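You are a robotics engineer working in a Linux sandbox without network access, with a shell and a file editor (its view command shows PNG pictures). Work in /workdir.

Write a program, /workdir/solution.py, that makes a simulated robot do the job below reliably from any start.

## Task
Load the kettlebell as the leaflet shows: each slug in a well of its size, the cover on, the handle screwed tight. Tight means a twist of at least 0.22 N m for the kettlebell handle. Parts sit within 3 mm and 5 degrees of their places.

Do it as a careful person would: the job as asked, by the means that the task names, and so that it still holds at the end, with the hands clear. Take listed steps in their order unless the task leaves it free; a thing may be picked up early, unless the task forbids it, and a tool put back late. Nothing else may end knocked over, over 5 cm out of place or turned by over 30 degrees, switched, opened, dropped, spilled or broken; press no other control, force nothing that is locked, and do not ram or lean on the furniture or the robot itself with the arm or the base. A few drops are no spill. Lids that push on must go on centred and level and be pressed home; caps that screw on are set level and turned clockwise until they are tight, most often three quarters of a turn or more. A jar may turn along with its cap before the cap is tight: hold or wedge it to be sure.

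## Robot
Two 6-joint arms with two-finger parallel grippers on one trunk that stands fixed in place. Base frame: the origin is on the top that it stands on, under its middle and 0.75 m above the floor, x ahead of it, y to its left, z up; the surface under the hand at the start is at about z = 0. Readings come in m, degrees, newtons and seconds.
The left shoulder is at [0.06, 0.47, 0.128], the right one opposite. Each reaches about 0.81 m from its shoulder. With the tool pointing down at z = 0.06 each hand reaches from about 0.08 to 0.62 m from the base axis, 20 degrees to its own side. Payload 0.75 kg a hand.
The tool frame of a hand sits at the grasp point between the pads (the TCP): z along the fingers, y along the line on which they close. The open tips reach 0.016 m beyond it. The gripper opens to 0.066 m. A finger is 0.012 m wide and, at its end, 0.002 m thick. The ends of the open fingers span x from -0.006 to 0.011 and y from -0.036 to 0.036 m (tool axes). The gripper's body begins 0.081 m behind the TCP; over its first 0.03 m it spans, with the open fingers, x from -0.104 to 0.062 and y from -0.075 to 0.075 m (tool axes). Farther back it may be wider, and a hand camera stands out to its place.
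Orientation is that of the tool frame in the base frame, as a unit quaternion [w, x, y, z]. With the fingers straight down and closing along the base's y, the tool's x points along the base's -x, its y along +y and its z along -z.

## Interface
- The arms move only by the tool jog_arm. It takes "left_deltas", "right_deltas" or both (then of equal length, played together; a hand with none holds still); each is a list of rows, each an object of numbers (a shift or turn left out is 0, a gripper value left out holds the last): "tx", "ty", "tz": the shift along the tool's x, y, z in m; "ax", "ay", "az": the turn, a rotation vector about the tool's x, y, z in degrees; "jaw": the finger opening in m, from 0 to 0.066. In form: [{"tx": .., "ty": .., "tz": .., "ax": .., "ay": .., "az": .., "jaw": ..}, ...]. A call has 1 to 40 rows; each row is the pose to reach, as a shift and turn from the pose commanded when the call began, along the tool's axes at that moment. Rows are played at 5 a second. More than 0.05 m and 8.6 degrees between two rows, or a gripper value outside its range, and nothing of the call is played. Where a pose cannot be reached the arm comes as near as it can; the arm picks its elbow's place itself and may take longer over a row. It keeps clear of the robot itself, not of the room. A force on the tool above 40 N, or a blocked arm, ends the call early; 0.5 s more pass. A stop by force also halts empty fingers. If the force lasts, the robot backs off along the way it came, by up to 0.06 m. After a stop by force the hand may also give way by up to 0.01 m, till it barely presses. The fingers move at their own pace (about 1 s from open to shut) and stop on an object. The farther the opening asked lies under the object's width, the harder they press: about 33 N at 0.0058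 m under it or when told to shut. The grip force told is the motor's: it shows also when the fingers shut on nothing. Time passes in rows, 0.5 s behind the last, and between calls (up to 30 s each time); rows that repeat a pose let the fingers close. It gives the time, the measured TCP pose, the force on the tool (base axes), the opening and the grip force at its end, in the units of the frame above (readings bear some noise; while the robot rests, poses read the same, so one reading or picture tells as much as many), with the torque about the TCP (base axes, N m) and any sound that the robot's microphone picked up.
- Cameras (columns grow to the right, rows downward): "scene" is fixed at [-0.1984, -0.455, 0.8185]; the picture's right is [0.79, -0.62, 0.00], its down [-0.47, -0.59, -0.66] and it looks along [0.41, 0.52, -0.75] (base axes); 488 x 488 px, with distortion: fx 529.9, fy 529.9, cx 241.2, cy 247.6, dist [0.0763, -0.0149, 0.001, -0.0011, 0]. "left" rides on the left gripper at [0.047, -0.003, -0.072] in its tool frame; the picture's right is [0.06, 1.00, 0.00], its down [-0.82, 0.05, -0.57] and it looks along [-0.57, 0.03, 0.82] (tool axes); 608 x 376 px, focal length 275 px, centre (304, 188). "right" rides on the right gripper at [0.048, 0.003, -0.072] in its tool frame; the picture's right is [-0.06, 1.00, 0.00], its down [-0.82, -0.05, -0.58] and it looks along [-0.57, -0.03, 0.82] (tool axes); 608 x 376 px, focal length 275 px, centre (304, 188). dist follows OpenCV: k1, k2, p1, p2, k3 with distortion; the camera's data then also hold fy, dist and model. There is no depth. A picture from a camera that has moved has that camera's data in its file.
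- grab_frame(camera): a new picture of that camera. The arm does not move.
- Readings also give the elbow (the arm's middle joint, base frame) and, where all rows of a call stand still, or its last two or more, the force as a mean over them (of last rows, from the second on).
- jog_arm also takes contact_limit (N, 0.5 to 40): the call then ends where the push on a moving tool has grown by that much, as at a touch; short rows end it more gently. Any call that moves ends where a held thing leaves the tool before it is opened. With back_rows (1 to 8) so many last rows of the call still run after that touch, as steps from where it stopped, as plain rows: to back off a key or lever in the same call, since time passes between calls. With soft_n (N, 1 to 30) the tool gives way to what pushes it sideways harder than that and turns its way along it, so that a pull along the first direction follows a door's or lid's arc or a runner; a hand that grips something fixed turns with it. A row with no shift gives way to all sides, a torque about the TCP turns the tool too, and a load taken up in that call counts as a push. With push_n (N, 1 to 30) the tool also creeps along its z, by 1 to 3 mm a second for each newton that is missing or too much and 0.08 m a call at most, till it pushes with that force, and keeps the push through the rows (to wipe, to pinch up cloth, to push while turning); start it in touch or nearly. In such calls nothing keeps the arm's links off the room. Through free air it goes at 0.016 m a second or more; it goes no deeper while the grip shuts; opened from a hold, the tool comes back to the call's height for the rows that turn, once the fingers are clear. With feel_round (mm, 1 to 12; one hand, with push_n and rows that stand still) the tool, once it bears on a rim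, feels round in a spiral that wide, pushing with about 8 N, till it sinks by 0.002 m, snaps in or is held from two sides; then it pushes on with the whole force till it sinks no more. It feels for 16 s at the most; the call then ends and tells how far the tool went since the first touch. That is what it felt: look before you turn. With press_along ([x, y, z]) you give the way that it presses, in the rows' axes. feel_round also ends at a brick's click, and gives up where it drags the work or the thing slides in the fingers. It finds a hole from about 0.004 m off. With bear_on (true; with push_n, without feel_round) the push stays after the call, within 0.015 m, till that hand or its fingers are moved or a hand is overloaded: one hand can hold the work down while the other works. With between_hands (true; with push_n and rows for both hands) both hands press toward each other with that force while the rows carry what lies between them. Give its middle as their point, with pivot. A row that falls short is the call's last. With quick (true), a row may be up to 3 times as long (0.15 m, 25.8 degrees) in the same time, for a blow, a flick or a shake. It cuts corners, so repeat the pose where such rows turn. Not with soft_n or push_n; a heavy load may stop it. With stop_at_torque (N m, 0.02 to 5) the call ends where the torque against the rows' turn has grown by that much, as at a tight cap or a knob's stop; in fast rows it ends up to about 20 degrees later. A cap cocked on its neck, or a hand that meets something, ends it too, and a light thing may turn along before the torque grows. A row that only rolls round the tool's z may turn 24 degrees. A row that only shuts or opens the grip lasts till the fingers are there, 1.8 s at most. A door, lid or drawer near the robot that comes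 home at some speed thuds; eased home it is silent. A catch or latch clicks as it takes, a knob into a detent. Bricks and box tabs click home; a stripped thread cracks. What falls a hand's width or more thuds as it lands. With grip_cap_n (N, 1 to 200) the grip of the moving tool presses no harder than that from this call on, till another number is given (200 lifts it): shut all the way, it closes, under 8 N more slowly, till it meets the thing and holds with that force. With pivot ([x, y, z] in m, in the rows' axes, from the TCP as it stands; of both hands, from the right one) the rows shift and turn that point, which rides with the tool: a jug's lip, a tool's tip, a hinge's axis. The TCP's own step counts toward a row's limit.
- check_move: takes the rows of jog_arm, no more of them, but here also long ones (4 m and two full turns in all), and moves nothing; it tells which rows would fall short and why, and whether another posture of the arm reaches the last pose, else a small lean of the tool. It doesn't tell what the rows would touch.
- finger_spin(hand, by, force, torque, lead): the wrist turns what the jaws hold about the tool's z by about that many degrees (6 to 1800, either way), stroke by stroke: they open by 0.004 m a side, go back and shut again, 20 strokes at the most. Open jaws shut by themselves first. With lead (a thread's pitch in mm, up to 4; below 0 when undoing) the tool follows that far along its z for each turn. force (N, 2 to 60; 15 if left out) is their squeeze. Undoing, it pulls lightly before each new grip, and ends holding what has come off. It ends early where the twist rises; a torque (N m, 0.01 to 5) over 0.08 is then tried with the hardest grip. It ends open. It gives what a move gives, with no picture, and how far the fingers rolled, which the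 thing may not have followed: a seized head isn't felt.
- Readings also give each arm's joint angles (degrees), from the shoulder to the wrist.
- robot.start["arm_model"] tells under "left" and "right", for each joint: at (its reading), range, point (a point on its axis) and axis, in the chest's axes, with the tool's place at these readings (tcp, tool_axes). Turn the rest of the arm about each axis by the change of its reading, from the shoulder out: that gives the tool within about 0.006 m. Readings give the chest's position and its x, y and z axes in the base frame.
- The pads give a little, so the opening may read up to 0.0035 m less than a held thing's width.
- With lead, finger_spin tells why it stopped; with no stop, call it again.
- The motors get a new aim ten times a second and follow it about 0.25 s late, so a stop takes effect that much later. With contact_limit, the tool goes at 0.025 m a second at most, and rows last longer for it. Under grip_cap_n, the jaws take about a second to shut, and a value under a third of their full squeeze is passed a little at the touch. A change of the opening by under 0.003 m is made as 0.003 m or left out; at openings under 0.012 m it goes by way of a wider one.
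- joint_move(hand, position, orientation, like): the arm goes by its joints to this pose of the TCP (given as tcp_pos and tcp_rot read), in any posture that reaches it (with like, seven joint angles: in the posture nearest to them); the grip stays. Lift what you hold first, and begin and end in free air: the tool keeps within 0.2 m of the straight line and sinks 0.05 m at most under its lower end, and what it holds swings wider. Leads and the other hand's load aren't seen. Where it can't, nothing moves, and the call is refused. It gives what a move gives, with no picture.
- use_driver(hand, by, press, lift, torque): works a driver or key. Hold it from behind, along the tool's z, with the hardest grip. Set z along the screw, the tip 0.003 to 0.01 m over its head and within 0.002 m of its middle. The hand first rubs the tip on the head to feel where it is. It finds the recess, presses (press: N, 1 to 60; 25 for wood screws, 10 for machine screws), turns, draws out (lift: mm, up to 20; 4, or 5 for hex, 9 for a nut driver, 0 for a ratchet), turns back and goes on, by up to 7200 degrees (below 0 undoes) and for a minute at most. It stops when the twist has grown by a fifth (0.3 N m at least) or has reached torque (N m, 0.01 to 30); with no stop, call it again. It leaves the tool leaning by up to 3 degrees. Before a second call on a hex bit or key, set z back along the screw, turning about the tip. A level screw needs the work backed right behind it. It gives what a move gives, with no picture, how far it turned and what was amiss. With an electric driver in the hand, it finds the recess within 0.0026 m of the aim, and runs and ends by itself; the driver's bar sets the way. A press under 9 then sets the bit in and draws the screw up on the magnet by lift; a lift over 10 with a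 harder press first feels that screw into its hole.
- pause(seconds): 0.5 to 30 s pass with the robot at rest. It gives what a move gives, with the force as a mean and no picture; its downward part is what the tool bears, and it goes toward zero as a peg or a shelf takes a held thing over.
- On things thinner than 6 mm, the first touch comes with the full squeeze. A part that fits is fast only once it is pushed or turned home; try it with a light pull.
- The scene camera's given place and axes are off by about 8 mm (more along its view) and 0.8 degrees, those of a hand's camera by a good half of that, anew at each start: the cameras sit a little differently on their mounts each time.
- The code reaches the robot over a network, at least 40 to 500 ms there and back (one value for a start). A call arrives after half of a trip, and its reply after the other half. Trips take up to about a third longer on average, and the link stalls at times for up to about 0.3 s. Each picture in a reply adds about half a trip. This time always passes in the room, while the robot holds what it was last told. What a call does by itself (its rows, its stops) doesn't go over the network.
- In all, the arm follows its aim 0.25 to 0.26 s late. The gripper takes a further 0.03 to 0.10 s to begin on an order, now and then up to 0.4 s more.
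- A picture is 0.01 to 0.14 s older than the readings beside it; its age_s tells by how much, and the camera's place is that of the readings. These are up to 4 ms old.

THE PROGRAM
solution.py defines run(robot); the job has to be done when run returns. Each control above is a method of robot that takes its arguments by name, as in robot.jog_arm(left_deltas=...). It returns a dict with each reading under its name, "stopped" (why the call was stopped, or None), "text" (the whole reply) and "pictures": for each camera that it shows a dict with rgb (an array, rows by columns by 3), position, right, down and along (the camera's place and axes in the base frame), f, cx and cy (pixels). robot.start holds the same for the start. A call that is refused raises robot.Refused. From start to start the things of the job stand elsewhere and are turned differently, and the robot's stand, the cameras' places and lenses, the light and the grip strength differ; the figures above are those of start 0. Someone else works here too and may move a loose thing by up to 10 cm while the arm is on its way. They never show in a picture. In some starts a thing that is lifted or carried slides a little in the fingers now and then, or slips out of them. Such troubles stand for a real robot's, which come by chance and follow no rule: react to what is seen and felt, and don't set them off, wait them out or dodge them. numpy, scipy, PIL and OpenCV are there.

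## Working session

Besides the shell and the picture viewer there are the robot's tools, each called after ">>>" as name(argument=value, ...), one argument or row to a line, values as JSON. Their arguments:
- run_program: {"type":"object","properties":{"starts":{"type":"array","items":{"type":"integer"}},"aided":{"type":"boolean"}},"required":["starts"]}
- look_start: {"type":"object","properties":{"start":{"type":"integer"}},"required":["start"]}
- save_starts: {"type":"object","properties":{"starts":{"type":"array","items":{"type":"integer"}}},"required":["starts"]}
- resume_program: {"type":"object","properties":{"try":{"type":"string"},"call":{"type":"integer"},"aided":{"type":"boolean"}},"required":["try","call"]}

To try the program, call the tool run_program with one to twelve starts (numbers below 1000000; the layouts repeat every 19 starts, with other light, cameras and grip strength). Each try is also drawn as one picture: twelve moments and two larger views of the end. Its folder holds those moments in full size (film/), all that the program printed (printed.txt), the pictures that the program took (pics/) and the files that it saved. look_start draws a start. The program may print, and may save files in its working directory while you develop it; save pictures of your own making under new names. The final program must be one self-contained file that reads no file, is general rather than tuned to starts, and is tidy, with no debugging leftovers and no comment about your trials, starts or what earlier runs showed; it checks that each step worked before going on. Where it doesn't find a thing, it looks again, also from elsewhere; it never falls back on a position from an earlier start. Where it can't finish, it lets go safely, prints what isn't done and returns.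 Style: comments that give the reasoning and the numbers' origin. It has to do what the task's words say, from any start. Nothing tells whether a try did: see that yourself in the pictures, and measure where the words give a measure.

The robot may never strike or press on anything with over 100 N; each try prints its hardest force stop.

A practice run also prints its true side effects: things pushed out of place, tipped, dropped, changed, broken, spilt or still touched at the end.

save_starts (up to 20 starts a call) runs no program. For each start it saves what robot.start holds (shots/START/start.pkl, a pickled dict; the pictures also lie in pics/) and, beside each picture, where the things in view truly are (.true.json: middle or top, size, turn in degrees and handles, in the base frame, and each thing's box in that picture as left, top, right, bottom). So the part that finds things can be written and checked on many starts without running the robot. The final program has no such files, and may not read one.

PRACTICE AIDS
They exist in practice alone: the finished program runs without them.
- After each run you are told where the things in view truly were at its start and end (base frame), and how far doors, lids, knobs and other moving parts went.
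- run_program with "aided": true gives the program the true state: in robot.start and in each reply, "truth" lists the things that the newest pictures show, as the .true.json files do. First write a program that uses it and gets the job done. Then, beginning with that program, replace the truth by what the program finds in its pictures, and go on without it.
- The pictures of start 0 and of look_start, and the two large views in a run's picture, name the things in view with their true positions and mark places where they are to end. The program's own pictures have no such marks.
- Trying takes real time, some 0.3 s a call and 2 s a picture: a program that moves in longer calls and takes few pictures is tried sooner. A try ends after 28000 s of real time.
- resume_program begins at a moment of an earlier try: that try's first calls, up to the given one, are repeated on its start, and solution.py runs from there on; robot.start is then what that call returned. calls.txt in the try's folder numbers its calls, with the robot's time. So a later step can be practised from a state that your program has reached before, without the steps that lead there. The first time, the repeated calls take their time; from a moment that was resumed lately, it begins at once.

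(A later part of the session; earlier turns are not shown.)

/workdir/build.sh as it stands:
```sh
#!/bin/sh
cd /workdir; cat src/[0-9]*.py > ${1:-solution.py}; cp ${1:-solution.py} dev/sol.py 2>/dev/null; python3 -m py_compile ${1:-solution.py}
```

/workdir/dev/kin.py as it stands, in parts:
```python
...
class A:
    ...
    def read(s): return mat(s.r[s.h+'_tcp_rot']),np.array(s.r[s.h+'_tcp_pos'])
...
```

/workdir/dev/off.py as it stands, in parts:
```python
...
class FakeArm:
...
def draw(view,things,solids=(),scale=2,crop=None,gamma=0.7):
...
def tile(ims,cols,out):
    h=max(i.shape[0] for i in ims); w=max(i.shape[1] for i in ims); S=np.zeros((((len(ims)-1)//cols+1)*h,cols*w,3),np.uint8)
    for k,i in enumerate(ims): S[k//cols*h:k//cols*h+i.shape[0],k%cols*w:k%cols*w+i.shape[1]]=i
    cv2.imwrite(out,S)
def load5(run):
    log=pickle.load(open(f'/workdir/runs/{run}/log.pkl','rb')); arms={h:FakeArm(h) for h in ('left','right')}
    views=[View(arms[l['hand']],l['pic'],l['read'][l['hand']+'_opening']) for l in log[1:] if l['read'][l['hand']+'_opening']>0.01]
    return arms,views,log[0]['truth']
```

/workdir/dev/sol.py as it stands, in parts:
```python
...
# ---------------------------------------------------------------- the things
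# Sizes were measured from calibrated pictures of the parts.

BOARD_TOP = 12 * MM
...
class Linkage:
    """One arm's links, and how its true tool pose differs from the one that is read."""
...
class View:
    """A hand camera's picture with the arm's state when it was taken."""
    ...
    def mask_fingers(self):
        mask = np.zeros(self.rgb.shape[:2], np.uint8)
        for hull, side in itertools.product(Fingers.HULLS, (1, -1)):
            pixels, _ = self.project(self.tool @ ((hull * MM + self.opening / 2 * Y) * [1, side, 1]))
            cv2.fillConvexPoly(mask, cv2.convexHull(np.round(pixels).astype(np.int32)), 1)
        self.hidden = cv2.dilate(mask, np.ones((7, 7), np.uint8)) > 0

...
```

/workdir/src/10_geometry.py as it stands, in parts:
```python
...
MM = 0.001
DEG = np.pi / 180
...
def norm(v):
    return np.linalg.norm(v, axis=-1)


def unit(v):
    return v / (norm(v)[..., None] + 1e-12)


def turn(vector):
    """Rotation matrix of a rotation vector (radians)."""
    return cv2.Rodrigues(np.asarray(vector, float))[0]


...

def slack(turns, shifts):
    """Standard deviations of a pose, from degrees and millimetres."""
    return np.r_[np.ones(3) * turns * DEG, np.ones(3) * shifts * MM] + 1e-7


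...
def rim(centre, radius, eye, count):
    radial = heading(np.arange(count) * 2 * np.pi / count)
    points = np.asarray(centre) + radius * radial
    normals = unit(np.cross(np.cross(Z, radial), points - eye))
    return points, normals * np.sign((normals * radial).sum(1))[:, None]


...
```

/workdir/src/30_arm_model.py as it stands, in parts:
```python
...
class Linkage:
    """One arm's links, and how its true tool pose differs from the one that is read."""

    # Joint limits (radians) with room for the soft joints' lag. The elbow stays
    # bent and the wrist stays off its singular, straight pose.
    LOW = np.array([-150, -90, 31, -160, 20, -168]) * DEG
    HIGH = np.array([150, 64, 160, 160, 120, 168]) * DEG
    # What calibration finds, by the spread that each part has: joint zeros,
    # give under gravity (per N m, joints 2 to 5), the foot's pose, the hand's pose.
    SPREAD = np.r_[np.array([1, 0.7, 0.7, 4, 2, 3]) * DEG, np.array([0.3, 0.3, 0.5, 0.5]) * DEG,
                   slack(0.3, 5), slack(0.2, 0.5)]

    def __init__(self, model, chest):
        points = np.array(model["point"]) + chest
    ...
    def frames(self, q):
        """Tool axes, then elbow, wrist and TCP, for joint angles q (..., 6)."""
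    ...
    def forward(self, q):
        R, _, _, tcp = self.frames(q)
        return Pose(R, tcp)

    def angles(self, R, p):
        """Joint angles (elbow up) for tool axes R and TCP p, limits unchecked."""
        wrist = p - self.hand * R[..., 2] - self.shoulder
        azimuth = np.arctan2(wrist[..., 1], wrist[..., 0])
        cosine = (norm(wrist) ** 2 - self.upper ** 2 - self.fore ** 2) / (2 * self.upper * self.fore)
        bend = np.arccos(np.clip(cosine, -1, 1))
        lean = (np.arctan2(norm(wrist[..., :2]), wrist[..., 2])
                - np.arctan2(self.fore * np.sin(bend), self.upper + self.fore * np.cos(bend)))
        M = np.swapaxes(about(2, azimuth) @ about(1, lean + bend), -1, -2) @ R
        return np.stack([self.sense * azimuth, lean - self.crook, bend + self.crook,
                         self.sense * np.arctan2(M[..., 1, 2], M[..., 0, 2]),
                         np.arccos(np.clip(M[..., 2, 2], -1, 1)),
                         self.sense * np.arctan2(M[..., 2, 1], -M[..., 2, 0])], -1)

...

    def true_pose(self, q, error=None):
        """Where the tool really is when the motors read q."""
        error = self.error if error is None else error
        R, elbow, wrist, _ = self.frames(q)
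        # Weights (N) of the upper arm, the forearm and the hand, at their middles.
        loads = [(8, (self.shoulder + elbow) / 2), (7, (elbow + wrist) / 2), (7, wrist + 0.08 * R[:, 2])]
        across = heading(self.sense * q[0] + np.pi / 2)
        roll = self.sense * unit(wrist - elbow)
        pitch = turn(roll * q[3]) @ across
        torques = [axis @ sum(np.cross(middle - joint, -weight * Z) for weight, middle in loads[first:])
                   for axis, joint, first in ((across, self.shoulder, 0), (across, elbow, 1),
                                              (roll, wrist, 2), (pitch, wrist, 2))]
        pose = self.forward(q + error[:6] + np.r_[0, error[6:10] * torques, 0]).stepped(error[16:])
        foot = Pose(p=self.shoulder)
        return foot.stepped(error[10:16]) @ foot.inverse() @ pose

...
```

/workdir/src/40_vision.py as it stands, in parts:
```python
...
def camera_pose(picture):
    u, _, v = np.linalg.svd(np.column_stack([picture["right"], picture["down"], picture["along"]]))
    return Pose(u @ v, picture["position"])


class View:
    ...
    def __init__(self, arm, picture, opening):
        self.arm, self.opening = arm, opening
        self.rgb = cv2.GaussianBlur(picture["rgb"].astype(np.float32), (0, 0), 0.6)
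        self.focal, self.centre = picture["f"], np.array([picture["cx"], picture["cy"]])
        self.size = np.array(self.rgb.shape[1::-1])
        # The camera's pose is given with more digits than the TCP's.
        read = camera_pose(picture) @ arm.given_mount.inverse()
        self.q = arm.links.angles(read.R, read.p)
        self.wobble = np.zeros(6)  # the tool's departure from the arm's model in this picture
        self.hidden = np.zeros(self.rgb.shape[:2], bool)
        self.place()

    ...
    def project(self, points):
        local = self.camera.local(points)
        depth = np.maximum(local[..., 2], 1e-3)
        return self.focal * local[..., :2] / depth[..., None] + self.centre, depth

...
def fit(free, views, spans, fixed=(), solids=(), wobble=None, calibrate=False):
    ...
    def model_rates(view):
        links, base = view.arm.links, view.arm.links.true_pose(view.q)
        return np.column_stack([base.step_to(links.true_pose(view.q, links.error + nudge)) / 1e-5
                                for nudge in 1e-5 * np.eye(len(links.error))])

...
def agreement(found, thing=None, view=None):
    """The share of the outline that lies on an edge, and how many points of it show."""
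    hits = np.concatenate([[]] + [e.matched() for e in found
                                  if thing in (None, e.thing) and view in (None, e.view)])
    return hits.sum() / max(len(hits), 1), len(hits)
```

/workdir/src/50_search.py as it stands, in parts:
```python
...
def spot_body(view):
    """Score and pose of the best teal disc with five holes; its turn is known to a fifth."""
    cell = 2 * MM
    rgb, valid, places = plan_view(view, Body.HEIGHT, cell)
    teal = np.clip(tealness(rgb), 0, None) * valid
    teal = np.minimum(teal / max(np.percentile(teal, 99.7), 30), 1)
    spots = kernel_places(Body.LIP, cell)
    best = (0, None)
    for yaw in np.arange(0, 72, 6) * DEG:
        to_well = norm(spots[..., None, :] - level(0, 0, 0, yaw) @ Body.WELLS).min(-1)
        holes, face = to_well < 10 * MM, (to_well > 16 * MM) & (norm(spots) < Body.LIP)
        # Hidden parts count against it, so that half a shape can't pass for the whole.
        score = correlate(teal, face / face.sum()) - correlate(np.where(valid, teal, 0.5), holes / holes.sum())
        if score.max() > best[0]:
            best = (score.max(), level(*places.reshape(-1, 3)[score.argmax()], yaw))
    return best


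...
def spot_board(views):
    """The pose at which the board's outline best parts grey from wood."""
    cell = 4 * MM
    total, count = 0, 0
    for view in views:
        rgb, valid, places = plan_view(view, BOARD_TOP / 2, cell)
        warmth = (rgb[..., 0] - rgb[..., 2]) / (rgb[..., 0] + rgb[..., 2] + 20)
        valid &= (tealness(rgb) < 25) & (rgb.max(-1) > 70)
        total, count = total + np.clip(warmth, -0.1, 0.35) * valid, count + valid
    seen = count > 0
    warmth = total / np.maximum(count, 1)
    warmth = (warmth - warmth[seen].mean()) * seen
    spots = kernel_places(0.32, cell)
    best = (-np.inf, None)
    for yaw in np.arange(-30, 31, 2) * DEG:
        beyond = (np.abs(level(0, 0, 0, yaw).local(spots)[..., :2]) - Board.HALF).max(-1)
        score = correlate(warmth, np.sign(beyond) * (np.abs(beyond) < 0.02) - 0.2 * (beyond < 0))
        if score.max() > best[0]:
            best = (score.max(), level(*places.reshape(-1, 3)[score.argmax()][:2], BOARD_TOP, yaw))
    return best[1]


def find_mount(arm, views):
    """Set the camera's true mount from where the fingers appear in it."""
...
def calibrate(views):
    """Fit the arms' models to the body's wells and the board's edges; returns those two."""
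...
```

View /workdir/v/a.png

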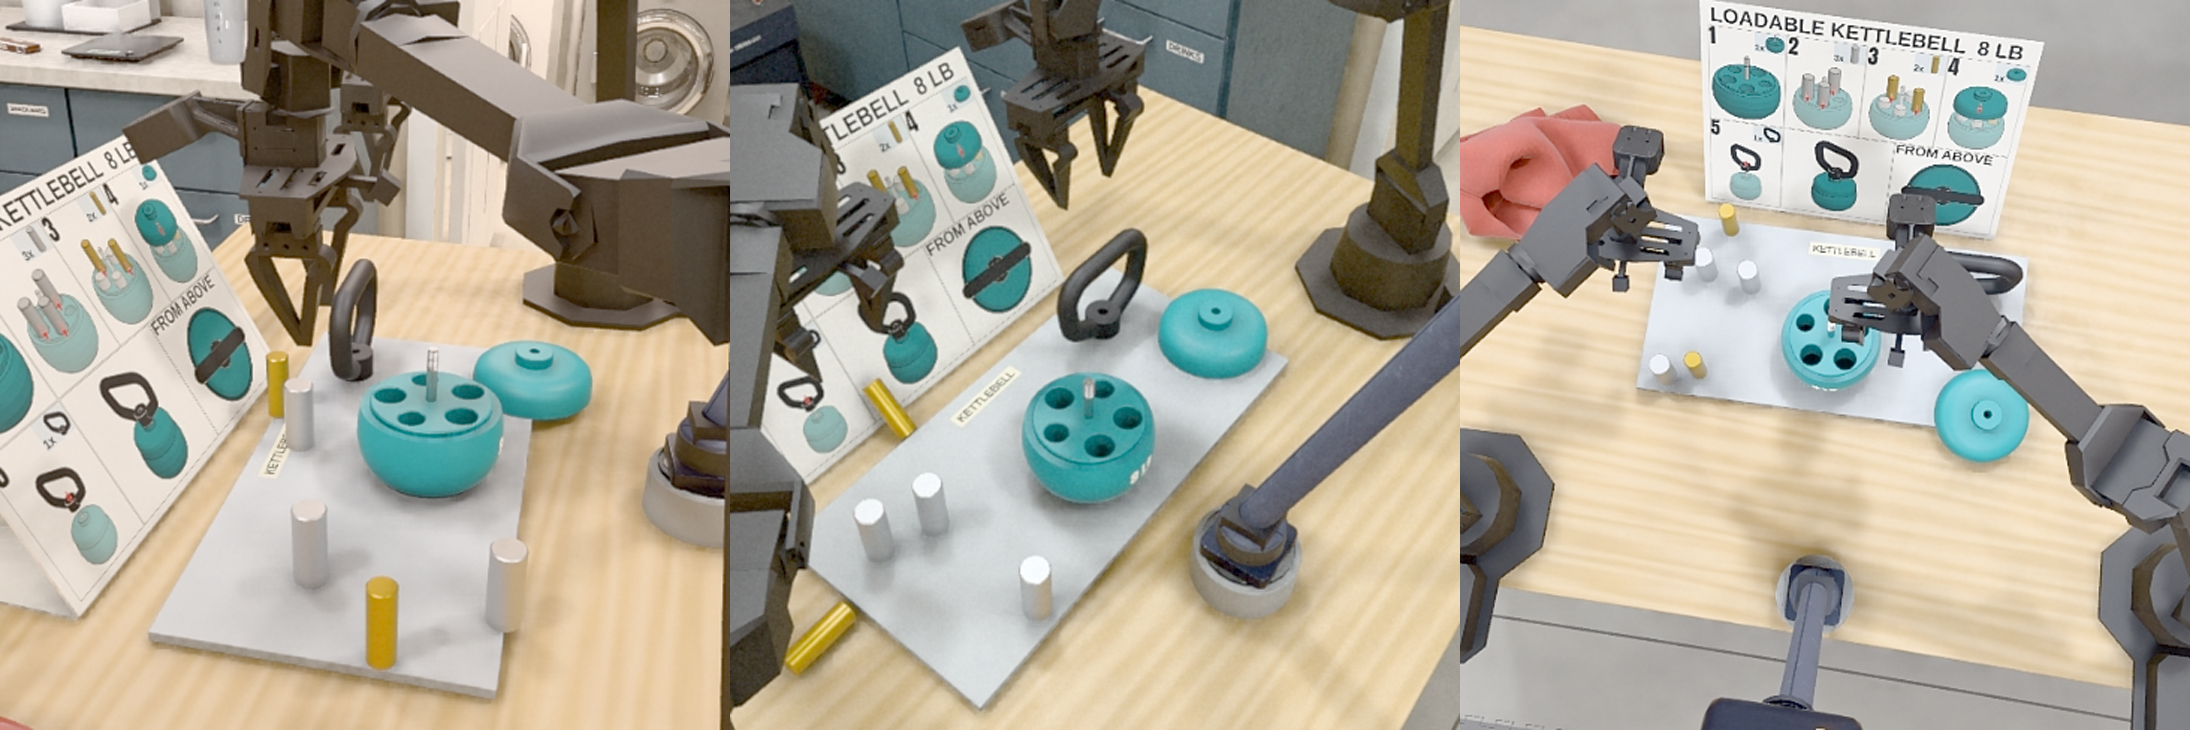

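```bash
cd /workdir && python3 - <<'E'
import re
p='src/10_geometry.py'; s=open(p).read()
a=s.index('def turn(vector)'); b=s.index('def slack(')
s=s[:a]+'''def scaled(amounts, vector):
    """One multiple of the vector for each of the amounts."""
    return np.multiply.outer(amounts, vector)


def combinations(*choices):
    """Flat arrays that together run through every combination of the choices."""
    return [values.ravel() for values in np.meshgrid(*choices, indexing="ij")]


def circle(count):
    return np.arange(count) * 2 * np.pi / count


def turn(vector):
    """Rotation matrices of rotation vectors (radians)."""
    return Rotation.from_rotvec(np.array(vector).reshape(-1, 3)).as_matrix().reshape(np.shape(vector) + (3,))


def turn_vector(matrix):
    return Rotation.from_matrix(np.array(matrix).reshape(-1, 3, 3)).as_rotvec().reshape(matrix.shape[:-1])


def heading(angle):
    """Level unit vectors at these angles from x."""
    return np.stack([np.cos(angle), np.sin(angle), np.zeros_like(angle)], -1)


def frame(z, x):
    """Axes with the given z, and x as near to the given one as can be."""
    y = unit(np.cross(z, x))
    z = np.broadcast_to(unit(z), y.shape)
    return np.stack([np.cross(y, z), y, z], -1)


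def swing(a, b):
    """The shortest rotation that takes direction a to direction b."""
    axis = np.cross(a, b)
    return turn(unit(axis) * np.arctan2(norm(axis), (a * b).sum(-1))[..., None])


class Pose:
    """Axes R and origin p, or an array of them. `a @ b` chains poses, `a @ points` maps points out."""

    def __init__(self, R=np.eye(3), p=np.zeros(3)):
        self.R, self.p = np.asarray(R, float), np.asarray(p, float)
        if self.R.shape[:-1] != self.p.shape:
            shape = np.broadcast_shapes(self.R.shape[:-1], self.p.shape)
            self.R, self.p = np.broadcast_to(self.R, shape + (3,)), np.broadcast_to(self.p, shape)

    def __getitem__(self, index):
        return Pose(self.R[index], self.p[index])

    def __len__(self):
        return len(self.p)

    def __matmul__(self, other):
        if isinstance(other, Pose):
            return Pose(self.R @ other.R, self @ other.p)
        if self.p.ndim == 1:
            return other @ self.R.T + self.p
        return np.einsum("...ij,...j->...i", self.R, other) + self.p

    @property
    def axis(self):
        return self.R[..., 2]

    @property
    def tilt(self):
        return np.arccos(np.clip(self.R[..., 2, 2], -1, 1))

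    def inverse(self):
        back = Pose(np.swapaxes(self.R, -1, -2))
        return Pose(back.R, back @ -self.p)

    def local(self, points):
        return (points - self.p) @ self.R

    def shifted(self, shift):
        return Pose(self.R, self.p + shift)

    def backed(self, distance):
        return self @ Pose(p=scaled(distance, -Z))

    def stepped(self, step):
        """Turned by step[:3] and shifted by step[3:], both in its own axes."""
        return self @ Pose(turn(step[..., :3]), step[..., 3:])

    def step_to(self, other):
        change = self.inverse() @ other
        return np.concatenate([turn_vector(change.R), change.p], -1)


def level(place, yaw=0.0):
    return Pose(turn(scaled(yaw, Z)), place)


'''+s[b:]
s=s.replace("heading(np.arange(count) * 2 * np.pi / count)","heading(circle(count))")
open(p,'w').write(s)

p='src/50_search.py'; s=open(p).read()
s=s.replace("level(0, 0, 0, yaw)","level(0 * Z, yaw)").replace("level(*places.reshape(-1, 3)[score.argmax()], yaw)","level(places.reshape(-1, 3)[score.argmax()], yaw)")
s=s.replace("level(*places.reshape(-1, 3)[score.argmax()][:2], BOARD_TOP, yaw)","level(places.reshape(-1, 3)[score.argmax()] + BOARD_TOP / 2 * Z, yaw)")
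open(p,'w').write(s)

p='src/30_arm_model.py'; s=open(p).read()
a=s.index('    def true_pose(')
s=s[:a]+'''    def torques(self, q):
        """What the arm's own weight puts on joints 2 to 5 (N m)."""
        R, elbow, wrist, _ = self.frames(q)
        # Weights (N) of the upper arm, the forearm and the hand, at their middles.
        loads = [(8, (self.shoulder + elbow) / 2), (7, (elbow + wrist) / 2), (7, wrist + 0.08 * R[..., 2])]
        across = heading(self.sense * q[..., 0] + np.pi / 2)
        roll = self.sense * unit(wrist - elbow)
        pitch = Pose(turn(roll * q[..., 3:4])) @ across
        return np.stack([sum(weight * np.cross(middle - joint, axis)[..., 2] for weight, middle in loads[first:])
                         for axis, joint, first in ((across, self.shoulder, 0), (across, elbow, 1),
                                                    (roll, wrist, 2), (pitch, wrist, 2))], -1)

    def true_pose(self, q, error=None):
        """Where the tool really is when the motors read q."""
        error = self.error if error is None else error
        true = q + error[..., :6]
        true[..., 1:5] += error[..., 6:10] * self.torques(q)
        foot = Pose(p=self.shoulder)
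        return foot.stepped(error[..., 10:16]) @ foot.inverse() @ self.forward(true).stepped(error[..., 16:])

    def angles_for(self, pose):
        """The readings at which the tool really has this pose."""
        q = self.angles(pose)
        for _ in range(5):
            q = self.angles(self.forward(q) @ self.true_pose(q).inverse() @ pose)
        return q
'''
s=s.replace('''    def angles(self, R, p):
        """Joint angles (elbow up) for tool axes R and TCP p, limits unchecked."""
        wrist = p - self.hand * R[..., 2] - self.shoulder''','''    def angles(self, pose):
        """Joint angles (elbow up) for tool poses, limits unchecked."""
        wrist = pose.p - self.hand * pose.axis - self.shoulder''').replace("-1, -2) @ R\n","-1, -2) @ pose.R\n")
s=s.replace("[-150, -90, 31, -160, 20, -168]","[-150, -90, 35, -160, 20, -168]")
open(p,'w').write(s)

p='src/40_vision.py'; s=open(p).read()
s=s.replace('''        read = camera_pose(picture) @ arm.given_mount.inverse()
        self.q = arm.links.angles(read.R, read.p)''','''        self.q = arm.links.angles(camera_pose(picture) @ arm.given_mount.inverse())''')
s=s.replace('''        links, base = view.arm.links, view.arm.links.true_pose(view.q)
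        return np.column_stack([base.step_to(links.true_pose(view.q, links.error + nudge)) / 1e-5
                                for nudge in 1e-5 * np.eye(len(links.error))])''','''        links = view.arm.links
        nudged = links.true_pose(view.q, links.error + 1e-5 * np.eye(len(links.error)))
        return links.true_pose(view.q).step_to(nudged).T / 1e-5''')
open(p,'w').write(s)
E
./build.sh dev/sol.py; cat dev/t1.py dev/t2.py; cd dev; OMP_NUM_THREADS=1 python3 - <<'E'
from off import *
for r in ('005_start2','005_start13','005_start25','005_start10'):
    arms,views,T=load5(r); t=time.time()
    for a in arms.values(): find_mount(a,[v for v in views if v.arm is a])
    body,board,f=calibrate(views); print(r,len(views),round(time.time()-t,1),agreement(f,body),agreement(f,board))
    for a in arms.values(): e=a.links.error; print('  ',e[:6]/DEG,e[6:10]/DEG,e[10:13]/DEG,e[13:16]/MM,e[16:19]/DEG,e[19:]/MM)
E
```

```text
from off import *
for run in sys.argv[1:]:
    t0=time.time(); arms,views,T=load5(run)
    for a in arms.values(): print(' mount',round(find_mount(a,[v for v in views if v.arm is a]),2),a.given_mount.step_to(a.mount)/[DEG,DEG,DEG,MM,MM,MM])
    views=[v for v in views if v.opening>0.06]
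    body,board,found=calibrate(views); TT={t['name']:t for t in T}
    print(run,'t',round(time.time()-t0),'body',(body.pose.p-TT['kettlebell body']['centre'])[:2]/MM,turn_vector(body.pose.R)[2]/DEG-TT['kettlebell body']['yaw'],agreement(found,body),agreement(found,board))
    for a in arms.values(): print('  ',a.links.error/np.r_[[DEG]*13,[MM]*3,[DEG]*3,[MM]*3],'wob',np.sqrt(np.mean([v.wobble**2 for v in views if v.arm is a],0))/[DEG,DEG,DEG,MM,MM,MM])
    pickle.dump((arms,views,T,body,board),open(f'/workdir/runs/{run}/cal.pkl','wb'))
from off import *
def init(T,body):
    TT={t['name']:t for t in T}; b=TT['kettlebell body']
    G=body.pose@level(*b['centre'][:2],Body.HEIGHT,b['yaw']*DEG).inverse()
    c=TT['kettlebell cover']; cover=Cover(G@level(*(np.array(c['centre'])-0.023*Z)))
    h=TT['kettlebell handle']; handle=Handle(G@level(*(np.array(h['centre'])-0.062*Z),h['yaw']*DEG))
    return cover,handle,c['tilt'],h['tilt'],G
if __name__=='__main__':
    ims=[]
    for run in ('004_start17','005_start13','005_start2'):
        arms,views,T,body,board=pickle.load(open(f'/workdir/runs/{run}/cal.pkl','rb'))
        cover,handle,ct,ht,G=init(T,body)
        for t in ([cover,body] if ct==0 else [])+[handle]:
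            vs=sorted(views,key=lambda v:-len(Edges(t,v,[body],2).local)/norm(v.camera.p-t.pose.p))
            ims+=[draw(v,[t],[body],scale=2,crop=440,gamma=0.6) for v in vs[:2 if t is not cover else 4:1]]
    tile(ims,4,'/workdir/v/a.png')
005_start2 28 5.3 (np.float64(0.8590670170827858), 3044) (np.float64(0.7749834546657842), 1511)
   [-0.05  0.04  0.03 -0.45  0.12 -2.14] [-0.02  0.02  0.39  0.04] [0.03 0.09 0.  ] [-1.62  2.44  2.25] [0.11 0.31 0.01] [ 0.45 -0.18 -0.21]
   [-1.07  0.38  0.16  4.71 -0.32 -1.82] [-0.    0.01  0.09  0.11] [ 0.18 -0.47 -0.1 ] [ 1.51 -2.13  1.81] [-0.12  0.33 -0.01] [ 0.17  0.01 -0.33]
005_start13 28 5.5 (np.float64(0.8450031826861871), 3142) (np.float64(0.7953177257525084), 1495)
   [-0.93  0.19  0.01  4.19 -0.05 -1.33] [-0.02  0.01  0.14  0.23] [ 0.07 -0.3   0.08] [ 3.44 -0.92  1.03] [0.12 0.36 0.01] [ 0.44 -0.17 -0.22]
   [ 1.25  0.64  0.4  -5.9  -0.77  1.51] [ 0.   -0.09  0.15  0.02] [-0.48 -0.73  0.11] [-3.23  0.93  1.34] [-0.14  0.3   0.01] [ 0.15  0.   -0.11]
005_start25 28 5.6 (np.float64(0.8291273943447857), 3289) (np.float64(0.7693307342430149), 1539)
   [-0.52  0.23 -0.22  0.64  0.86 -2.03] [-0.    0.01  0.28  0.14] [ 0.03 -0.06  0.05] [0.92 0.44 2.34] [0.1  0.26 0.01] [ 0.46 -0.09 -0.11]
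   [ 0.1   0.02 -0.19  0.51 -1.26  2.81] [ 0.01 -0.01  0.05  0.15] [0.13 0.05 0.01] [-0.91 -0.56  1.21] [-0.09  0.32  0.01] [0.15 0.29 0.02]
005_start10 28 5.6 (np.float64(0.8703233988585922), 3154) (np.float64(0.7946194225721784), 1524)
   [-0.06  0.3  -0.27  0.29  0.63  3.55] [-0.02 -0.12  0.23  0.19] [-0.15  0.17  0.01] [0.08 0.62 0.46] [ 0.1   0.29 -0.02] [ 0.44 -0.19 -0.25]
   [ 0.06  0.04 -0.78 -0.23  0.64  0.56] [-0.01  0.    0.04  0.01] [-0.05  0.28  0.01] [-0.17 -0.45  0.58] [-0.12  0.32  0.  ] [0.27 0.1  0.1 ]
```

```bash
cd /workdir && cat > src/60_arm.py <<'E'


# ---------------------------------------------------------------- moving an arm

class Arm:
    """One arm: its readings, its calls, and the room that it takes."""

    WIDE = 66 * MM
    PARKED = np.array([5, -10, 85, 0, 100, 0]) * DEG  # ahead of its own shoulder, beside the work
    ROW = np.array([7.0 * DEG, 30 * MM])  # a row's turn and shift, under the 8.6 degrees and 50 mm allowed

    def __init__(self, robot, side):
        self.robot, self.side = robot, side
        self.links = Linkage(robot.start["arm_model"][side], np.array(robot.start["chest position"]))
        self.note(robot.start)
        self.command = self.read
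        self.given_mount = self.mount = self.read.inverse() @ camera_pose(robot.start["pictures"][side])
        self.load = self.grip = None  # what it holds, and that thing's pose in the tool frame

    def note(self, reply):
        def reading(name):
            return np.array(reply[f"{self.side}_{name}"], float)

        self.reply = reply
        self.read = Pose(Rotation.from_quat(np.roll(reading("tcp_rot"), -1)).as_matrix(), reading("tcp_pos"))
        self.q = self.links.angles(self.read)
        self.opening = float(reading("opening"))
        self.force, self.torque = reading("ft_force"), reading("wrist_torque")

    @property
    def tool(self):
        return self.links.true_pose(self.q)

    def play(self, poses, jaw=None, **options):
        """Command these poses, a row each; returns why the robot stopped early, or None."""
        for first in range(0, len(poses), 40):
            part = poses[first:first + 40]
            steps = self.command.step_to(part) / [DEG, DEG, DEG, 1, 1, 1]
            rows = [dict(zip(("ax", "ay", "az", "tx", "ty", "tz"), step)) for step in steps.tolist()]
            if jaw is not None:
                rows[0]["jaw"] = float(jaw)
            reply = self.robot.jog_arm(**{f"{self.side}_deltas": rows}, **options)
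            self.note(reply)
            if reply["stopped"]:
                self.command = self.read
                return reply["stopped"]
            self.command = part[-1]
        return None

    def picture(self):
        view = View(self, self.robot.grab_frame(camera=self.side)["pictures"][self.side], self.opening)
        view.mask_fingers()
        return view
E
./build.sh dev/sol.py
cat > dev/x1.py <<'E'
from sol import *
import pickle
def goq(a,q1,**k):
    q0=a.links.angles(a.command); P=a.links.forward(np.linspace(q0,q1,50)); s=P[:-1].step_to(P[1:])
    n=int(max(norm(s[:,:3]).max()/Arm.ROW[0],norm(s[:,3:]).max()/Arm.ROW[1])*49)+1
    return a.play(a.links.forward(np.linspace(q0,q1,n+1)[1:]),**k)
def run(robot):
    L,R=Arm(robot,'left'),Arm(robot,'right'); log=[]; pics=[]
    rng=np.random.default_rng(0)
    goq(R,Arm.PARKED)
    def rec(tag,tq): log.append(dict(tag=tag,target=tq,cmd=L.links.angles(L.command),q=L.q,F=L.force,T=L.torque,M=L.reply.get('left_mean force'),t=L.reply['time_s']))
    band=np.array([0.3,0.9,0.6,0.5,0.5,0.5])*DEG
    for k in range(24):
        q=np.array([55,15,70,0,85,0])*DEG+rng.uniform(-1,1,6)*np.array([15,6,6,20,15,30])*DEG
        while not 0.18<L.links.forward(q).p[2] or L.links.forward(q).p[0]>0.38: q=np.array([55,15,70,0,85,0])*DEG+rng.uniform(-1,1,6)*np.array([15,6,6,20,15,30])*DEG
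        goq(L,q); rec('arrive',q)
        m=k%4
        if m==0:
            for i in range(5):
                L.play(L.links.forward((L.links.angles(L.command)+q-L.q)[None])); rec('int%d'%i,q)
        else:
            w={1:np.repeat([2,-1.7,1.4,-1.15,0.9,-0.7,0.5,-0.3,0],2),2:np.r_[np.linspace(3,0,20)*(-1)**np.arange(20),0],3:np.repeat(np.linspace(1.6,0,20)*(-1)**np.arange(20),2)}[m]
            L.play(L.links.forward(q+scaled(w,band))); rec('dith%d'%m,q)
            L.play(L.links.forward(2*q-L.q+scaled(w,band))); rec('dith%db'%m,q)
    # the right camera looks at the left hand
    goq(L,L.links.angles(Pose(frame(-Z,-X),[0.27,0.1,0.2])))
    goq(R,R.links.angles(Pose(frame(np.array([-0.25,0.75,-0.35]),Z+X),[0.31,-0.13,0.32])))
    for yaw,jaw in ((0,0.066),(-90,0.066),(-180,0.03)):
        goq(L,L.links.angles(Pose(turn(yaw*DEG*Z)@frame(-Z,-X),[0.27,0.1,0.2])),jaw=jaw)
        pics.append((L.q,L.opening,robot.grab_frame(camera='right')['pictures']['right']))
    goq(R,Arm.PARKED)
    # contact behaviour on the bare table
    P=Pose(turn(-60*DEG*Z)@frame(-Z,-X),[0.1,0.12,0.2]); goq(L,L.links.angles(P),jaw=0.01)
    def line(z0,z1,n,**k): return L.play(P.shifted(scaled(np.linspace(z0,z1,n+1)[1:]-0.2,Z)),**k)
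    def show(tag): print(tag,np.round((L.read.p-P.p+0.2*Z)/MM,1),L.force,L.reply['stopped'],'|',[l for l in L.reply['text'].split('\n') if not l.startswith(('left','right','chest'))])
    def rel(dz,n,**k): return L.play(L.command.shifted(scaled(np.linspace(0,dz,n+1)[1:],Z)),**k)
    line(0.2,0.04,8); show('hover')
    line(0.04,0.0,10,contact_limit=6); show('contact')
    rel(0,2); show('still'); rel(0.03,3); show('up30'); rel(-0.025,3); show('down25')
    rel(0,15,push_n=8); show('push'); rel(0,2); show('still'); rel(0.03,3); show('up30'); rel(-0.025,3); show('down25')
    rel(0,10,push_n=8,feel_round=3); show('feel'); rel(0,2); show('still'); rel(0.03,3); show('up30')
    pickle.dump((log,pics),open('log.pkl','wb'))
E
cat > use.sh <<'E'
#!/bin/sh
# use.sh NAME : solution.py becomes a stub that runs dev/NAME.py
cd /workdir; ./build.sh dev/sol.py; printf "import sys; sys.path.insert(0,'/workdir/dev')\nfrom $1 import run\n" > solution.py
E
chmod +x use.sh; ./use.sh x1; cd dev; python3 -c "
from off import *
a=FakeArm('right'); print(a.links.angles(Pose(frame(np.array([-0.25,0.75,-0.35]),Z+X),[0.31,-0.13,0.32]))/DEG)"
```

```text
[ 28.43  -1.5   96.94  66.69  78.68 139.37]
```

>>> run_program(
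  starts=[2],
)

```text
start 2: the program crashed; ended at 24 s after 12 calls; force stops 0; side effects: none; picture: runs/006_start2/film.png
truly, at the start (base frame, m): kettlebell body middle [0.333, 0.02, 0.075], turned -91.0 degrees; thick steel slug middle [0.267, 0.24, 0.046], turned -90.0 degrees; thin brass slug middle [0.278, 0.197, 0.046], turned -39.0 degrees; thick steel slug middle [0.422, 0.206, 0.046], turned 130.0 degrees; thick steel slug middle [0.411, 0.143, 0.046], turned 177.0 degrees; thin brass slug middle [0.491, 0.183, 0.046], turned -74.0 degrees; kettlebell cover middle [0.261, -0.196, 0.033], turned -178.0 degrees; kettlebell handle middle [0.441, -0.146, 0.074], turned -91.0 degrees; kettlebell board middle [0.373, 0.02, 0.011], turned -91.0 degrees; red gym shorts middle [0.536, 0.478, 0.032], its own corners (two of the hem, then the upper outer ends) [[0.494, 0.488, 0.001], [0.501, 0.364, 0.002], [0.607, 0.36, 0.006], [0.634, 0.488, 0.002]], the middle of its top edge [0.563, 0.403, 0.001], 18% lying open; kettlebell leaflet middle [0.624, 0.016, 0.133], turned -91.0 degrees
truly, at the end (base frame, m): kettlebell body middle [0.333, 0.02, 0.075], turned -91.0 degrees; thick steel slug middle [0.422, 0.206, 0.046], turned 130.0 degrees; thick steel slug middle [0.411, 0.143, 0.046], turned 177.0 degrees; thin brass slug middle [0.491, 0.183, 0.046], turned -74.0 degrees; kettlebell cover middle [0.261, -0.196, 0.033], turned -178.0 degrees; kettlebell handle middle [0.441, -0.146, 0.074], turned -91.0 degrees; kettlebell board middle [0.373, 0.02, 0.011], turned -91.0 degrees; kettlebell leaflet middle [0.624, 0.016, 0.133], turned -91.0 degrees
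Traceback (most recent call last):
  File "/workdir/dev/x1.py", line 23, in run
    L.play(L.links.forward(q+scaled(w,band))); rec('dith%d'%m,q)
    ~~~~~~^^^^^^^^^^^^^^^^^^^^^^^^^^^^^^^^^^^
  File "/workdir/dev/sol.py", line 803, in play
    reply = self.robot.jog_arm(**{f"{self.side}_deltas": rows}, **options)
Refused: row 2 steps farther than a row can; nothing moved
```

```bash
cd /workdir && sed -i 's/np.linspace(3,0,20)/np.linspace(2,0,20)/; s/\[2,-1.7,1.4,-1.15,0.9,-0.7,0.5,-0.3,0\]/[1.6,-1.4,1.2,-1.0,0.8,-0.6,0.45,-0.3,0]/; s/band=np.array(\[0.3,0.9,0.6,0.5,0.5,0.5\])/band=np.array([0.3,0.9,-0.6,0.5,-0.5,0.5])/' dev/x1.py
```

```text
(no output)
```

>>> run_program(
  starts=[2],
  aided=true,
)

```text
start 2: the program ran to its end; ended at 346 s after 113 calls; force stops 0; side effects: none; picture: runs/007_start2/film.png
truly, at the start (base frame, m): kettlebell body middle [0.333, 0.02, 0.075], turned -91.0 degrees; thick steel slug middle [0.267, 0.24, 0.046], turned -90.0 degrees; thin brass slug middle [0.278, 0.197, 0.046], turned -39.0 degrees; thick steel slug middle [0.422, 0.206, 0.046], turned 130.0 degrees; thick steel slug middle [0.411, 0.143, 0.046], turned 177.0 degrees; thin brass slug middle [0.491, 0.183, 0.046], turned -74.0 degrees; kettlebell cover middle [0.261, -0.196, 0.033], turned -178.0 degrees; kettlebell handle middle [0.441, -0.146, 0.074], turned -91.0 degrees; kettlebell board middle [0.373, 0.02, 0.011], turned -91.0 degrees; red gym shorts middle [0.536, 0.478, 0.032], its own corners (two of the hem, then the upper outer ends) [[0.494, 0.488, 0.001], [0.501, 0.364, 0.002], [0.607, 0.36, 0.006], [0.634, 0.488, 0.002]], the middle of its top edge [0.563, 0.403, 0.001], 18% lying open; kettlebell leaflet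 middle [0.624, 0.016, 0.133], turned -91.0 degrees
truly, at the end (base frame, m): kettlebell body middle [0.333, 0.02, 0.075], turned -91.0 degrees; thick steel slug middle [0.267, 0.24, 0.046], turned -90.0 degrees; thin brass slug middle [0.278, 0.197, 0.046], turned -39.0 degrees; thick steel slug middle [0.422, 0.206, 0.046], turned 130.0 degrees; thick steel slug middle [0.411, 0.143, 0.046], turned 177.0 degrees; thin brass slug middle [0.491, 0.183, 0.046], turned -74.0 degrees; kettlebell cover middle [0.261, -0.196, 0.033], turned -178.0 degrees; kettlebell handle middle [0.441, -0.146, 0.074], turned -91.0 degrees; kettlebell board middle [0.373, 0.02, 0.011], turned -91.0 degrees
hover [ 2.2 -2.3 45.3] [ 0.2 -0.6  2.8] None | ['time_s: 313.3']
contact [ 2.3 -2.4 16.2] [1.4 0.1 6.8] stopped in row 9 (left hand): the force on the tool changed by as much as was asked; the commanded pose now lies on the row's line, as far along as the tool got | ['time_s: 315.8', "stopped in row 9 (left hand): the force on the tool changed by as much as was asked; the commanded pose now lies on the row's line, as far along as the tool got"]
still [ 2.3 -2.4 16.2] [0.4 1.2 5.9] None | ['time_s: 316.9']
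up30 [ 1.9  2.1 36.4] [ 0.4  1.  -4.7] None | ['time_s: 318.1']
down25 [ 2.6 -4.4 27.7] [-0.1 -2.3  2.2] None | ['time_s: 319.3']
push [ 3.  -4.9 16.1] [-0.1  0.1 10. ] None | ['time_s: 322.9']
still [ 3.  -4.9 16.1] [-0.3 -0.1  9.2] None | ['time_s: 324.0']
up30 [ 2.   3.1 31. ] [-0.7  0.3 -3.7] None | ['time_s: 325.2']
down25 [ 3.  -3.8 20.9] [-0.5 -1.5  3. ] None | ['time_s: 326.4']
feel [ 2.9 -3.7 16.2] [ 0.7 -9.5  8.9] None | ['time_s: 343.9', 'the left tool went since the first touch: [0.0002, 0.0002, 0.0001]']
still [ 2.9 -3.6 16.2] [  2.5 -10.8   8.4] None | ['time_s: 344.9']
up30 [ 1.6 10.5 30.8] [ 0.3  0.9 -3.8] None | ['time_s: 346.1']
```

```bash
cd /workdir/dev && cat > a1.py <<'E'
from off import *
log,pics=pickle.load(open('/workdir/runs/007_start2/log.pkl','rb')); L=FakeArm('left'); R=FakeArm('right')
import collections
D=collections.defaultdict(list)
for l in log: D[l['tag']].append(np.r_[(l['q']-l['target'])/DEG,(L.links.forward(l['q']).p-L.links.forward(l['target']).p)/MM])
for k,v in D.items(): v=np.array(v); print(k,len(v),'mean',v.mean(0),'sd',v.std(0))
# lag vs J^T F
A=[];B=[]
for l in log:
    q=l['q']; P=L.links.forward(q); Q=L.links.forward(q+1e-5*np.eye(6)); Jp=(Q.p-P.p)/1e-5; Jr=turn_vector(Q.R@P.R.T)/1e-5
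    A.append(Jp@l['F']+Jr@l['T']); B.append((l['q']-l['cmd'])/DEG)
A=np.array(A);B=np.array(B)
for j in range(6):
    c=np.polyfit(A[:,j],B[:,j],1); print(j,c,'res',np.std(B[:,j]-np.polyval(c,A[:,j])).round(2),'lag sd',B[:,j].std().round(2),'max',np.abs(B[:,j]).max().round(2),'kp Nm/deg',np.polyfit(B[:,j],A[:,j],1))
E
python3 a1.py
```

```text
arrive 24 mean [ 0.25  0.35  0.04 -0.49  0.02  0.19 -0.09 -0.84 -3.44] sd [0.16 0.88 0.59 0.35 0.36 0.33 1.66 2.49 6.83]
int0 6 mean [ 0.05  0.11  0.11 -0.17  0.03 -0.02  0.02  0.27 -1.47] sd [0.07 0.18 0.16 0.09 0.19 0.18 0.44 0.42 2.08]
int1 6 mean [-0.01  0.15  0.08 -0.02 -0.05 -0.02  0.14 -0.03 -1.67] sd [0.05 0.17 0.32 0.11 0.29 0.16 0.39 0.54 2.01]
int2 6 mean [-0.01  0.2  -0.1  -0.    0.09 -0.03  0.19 -0.16 -0.98] sd [0.05 0.14 0.29 0.1  0.16 0.13 0.59 0.77 2.09]
int3 6 mean [-0.05  0.15 -0.12  0.12  0.04 -0.06  0.17 -0.43 -0.48] sd [0.07 0.12 0.29 0.12 0.15 0.13 0.69 0.44 1.97]
int4 6 mean [-0.04  0.15 -0.04  0.12 -0.1  -0.03  0.27 -0.66 -0.8 ] sd [0.08 0.09 0.38 0.08 0.48 0.17 0.85 0.86 2.45]
dith1 6 mean [ 0.25  0.62  0.14 -0.55 -0.05  0.31  0.25 -0.51 -5.7 ] sd [0.1  0.1  0.21 0.06 0.09 0.18 0.83 0.6  1.05]
dith1b 6 mean [-0.03 -0.08  0.01  0.02 -0.09 -0.13  0.19 -0.1   0.45] sd [0.07 0.21 0.29 0.08 0.12 0.19 0.63 0.97 0.84]
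dith2 6 mean [ 0.22  0.72  0.09 -0.55  0.08  0.31  0.44 -0.7  -6.75] sd [0.09 0.1  0.19 0.2  0.1  0.12 0.57 0.57 1.  ]
dith2b 6 mean [-0.03  0.12  0.02  0.11  0.02 -0.04  0.03 -0.07 -1.07] sd [0.14 0.23 0.26 0.22 0.22 0.25 0.95 0.43 1.87]
dith3 6 mean [ 0.28  0.63 -0.   -0.55  0.06  0.25  0.15 -1.18 -5.22] sd [0.19 0.13 0.22 0.2  0.15 0.06 1.04 0.93 1.64]
dith3b 6 mean [ 0.01 -0.02  0.09  0.01  0.01 -0.01 -0.24  0.22 -0.49] sd [0.13 0.08 0.28 0.19 0.25 0.2  0.51 0.72 1.88]
0 [0.08 0.25] res 0.13 lag sd 0.14 max 0.57 kp Nm/deg [ 0.35 -0.08]
1 [0.12 0.41] res 0.61 lag sd 0.62 max 1.88 kp Nm/deg [0.18 0.13]
2 [0.22 0.07] res 0.31 lag sd 0.42 max 1.15 kp Nm/deg [ 2.15 -0.04]
3 [ 0.19 -0.53] res 0.24 lag sd 0.24 max 1.24 kp Nm/deg [0.05 0.02]
4 [0.08 0.06] res 0.3 lag sd 0.3 max 1.0 kp Nm/deg [0.6  0.05]
5 [1.82 0.23] res 0.22 lag sd 0.23 max 0.68 kp Nm/deg [ 0.01 -0.  ]
```

```bash
cd /workdir/dev && cat > a2.py <<'E'
from off import *
log,pics=pickle.load(open('/workdir/runs/007_start2/log.pkl','rb'))
arms,views,T=load5('005_start2')
for a in arms.values(): find_mount(a,[v for v in views if v.arm is a])
body,board,f=calibrate(views); ims=[]
for k,(q,o,p) in enumerate(pics):
    v=View(arms['right'],p,0.066); tool=arms['left'].links.true_pose(q); im=draw(v,[],scale=2,gamma=0.5)
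    ax=Y if k==1 else X
    for z in np.arange(-0.24,0.021,0.02):
        for x in np.arange(-0.12,0.121,0.02):
            u=v.project(tool@(x*ax+z*Z)[None])[0][0]*2; cv2.circle(im,tuple(u.astype(int)),2,(0,0,255) if abs(x)<1e-6 or abs(z*10-round(z*10))<1e-6 else (0,255,0),-1)
    ims.append(im)
tile(ims,2,'/workdir/v/a.png')
E
OMP_NUM_THREADS=1 python3 a2.py
```

```text
(no output)
```

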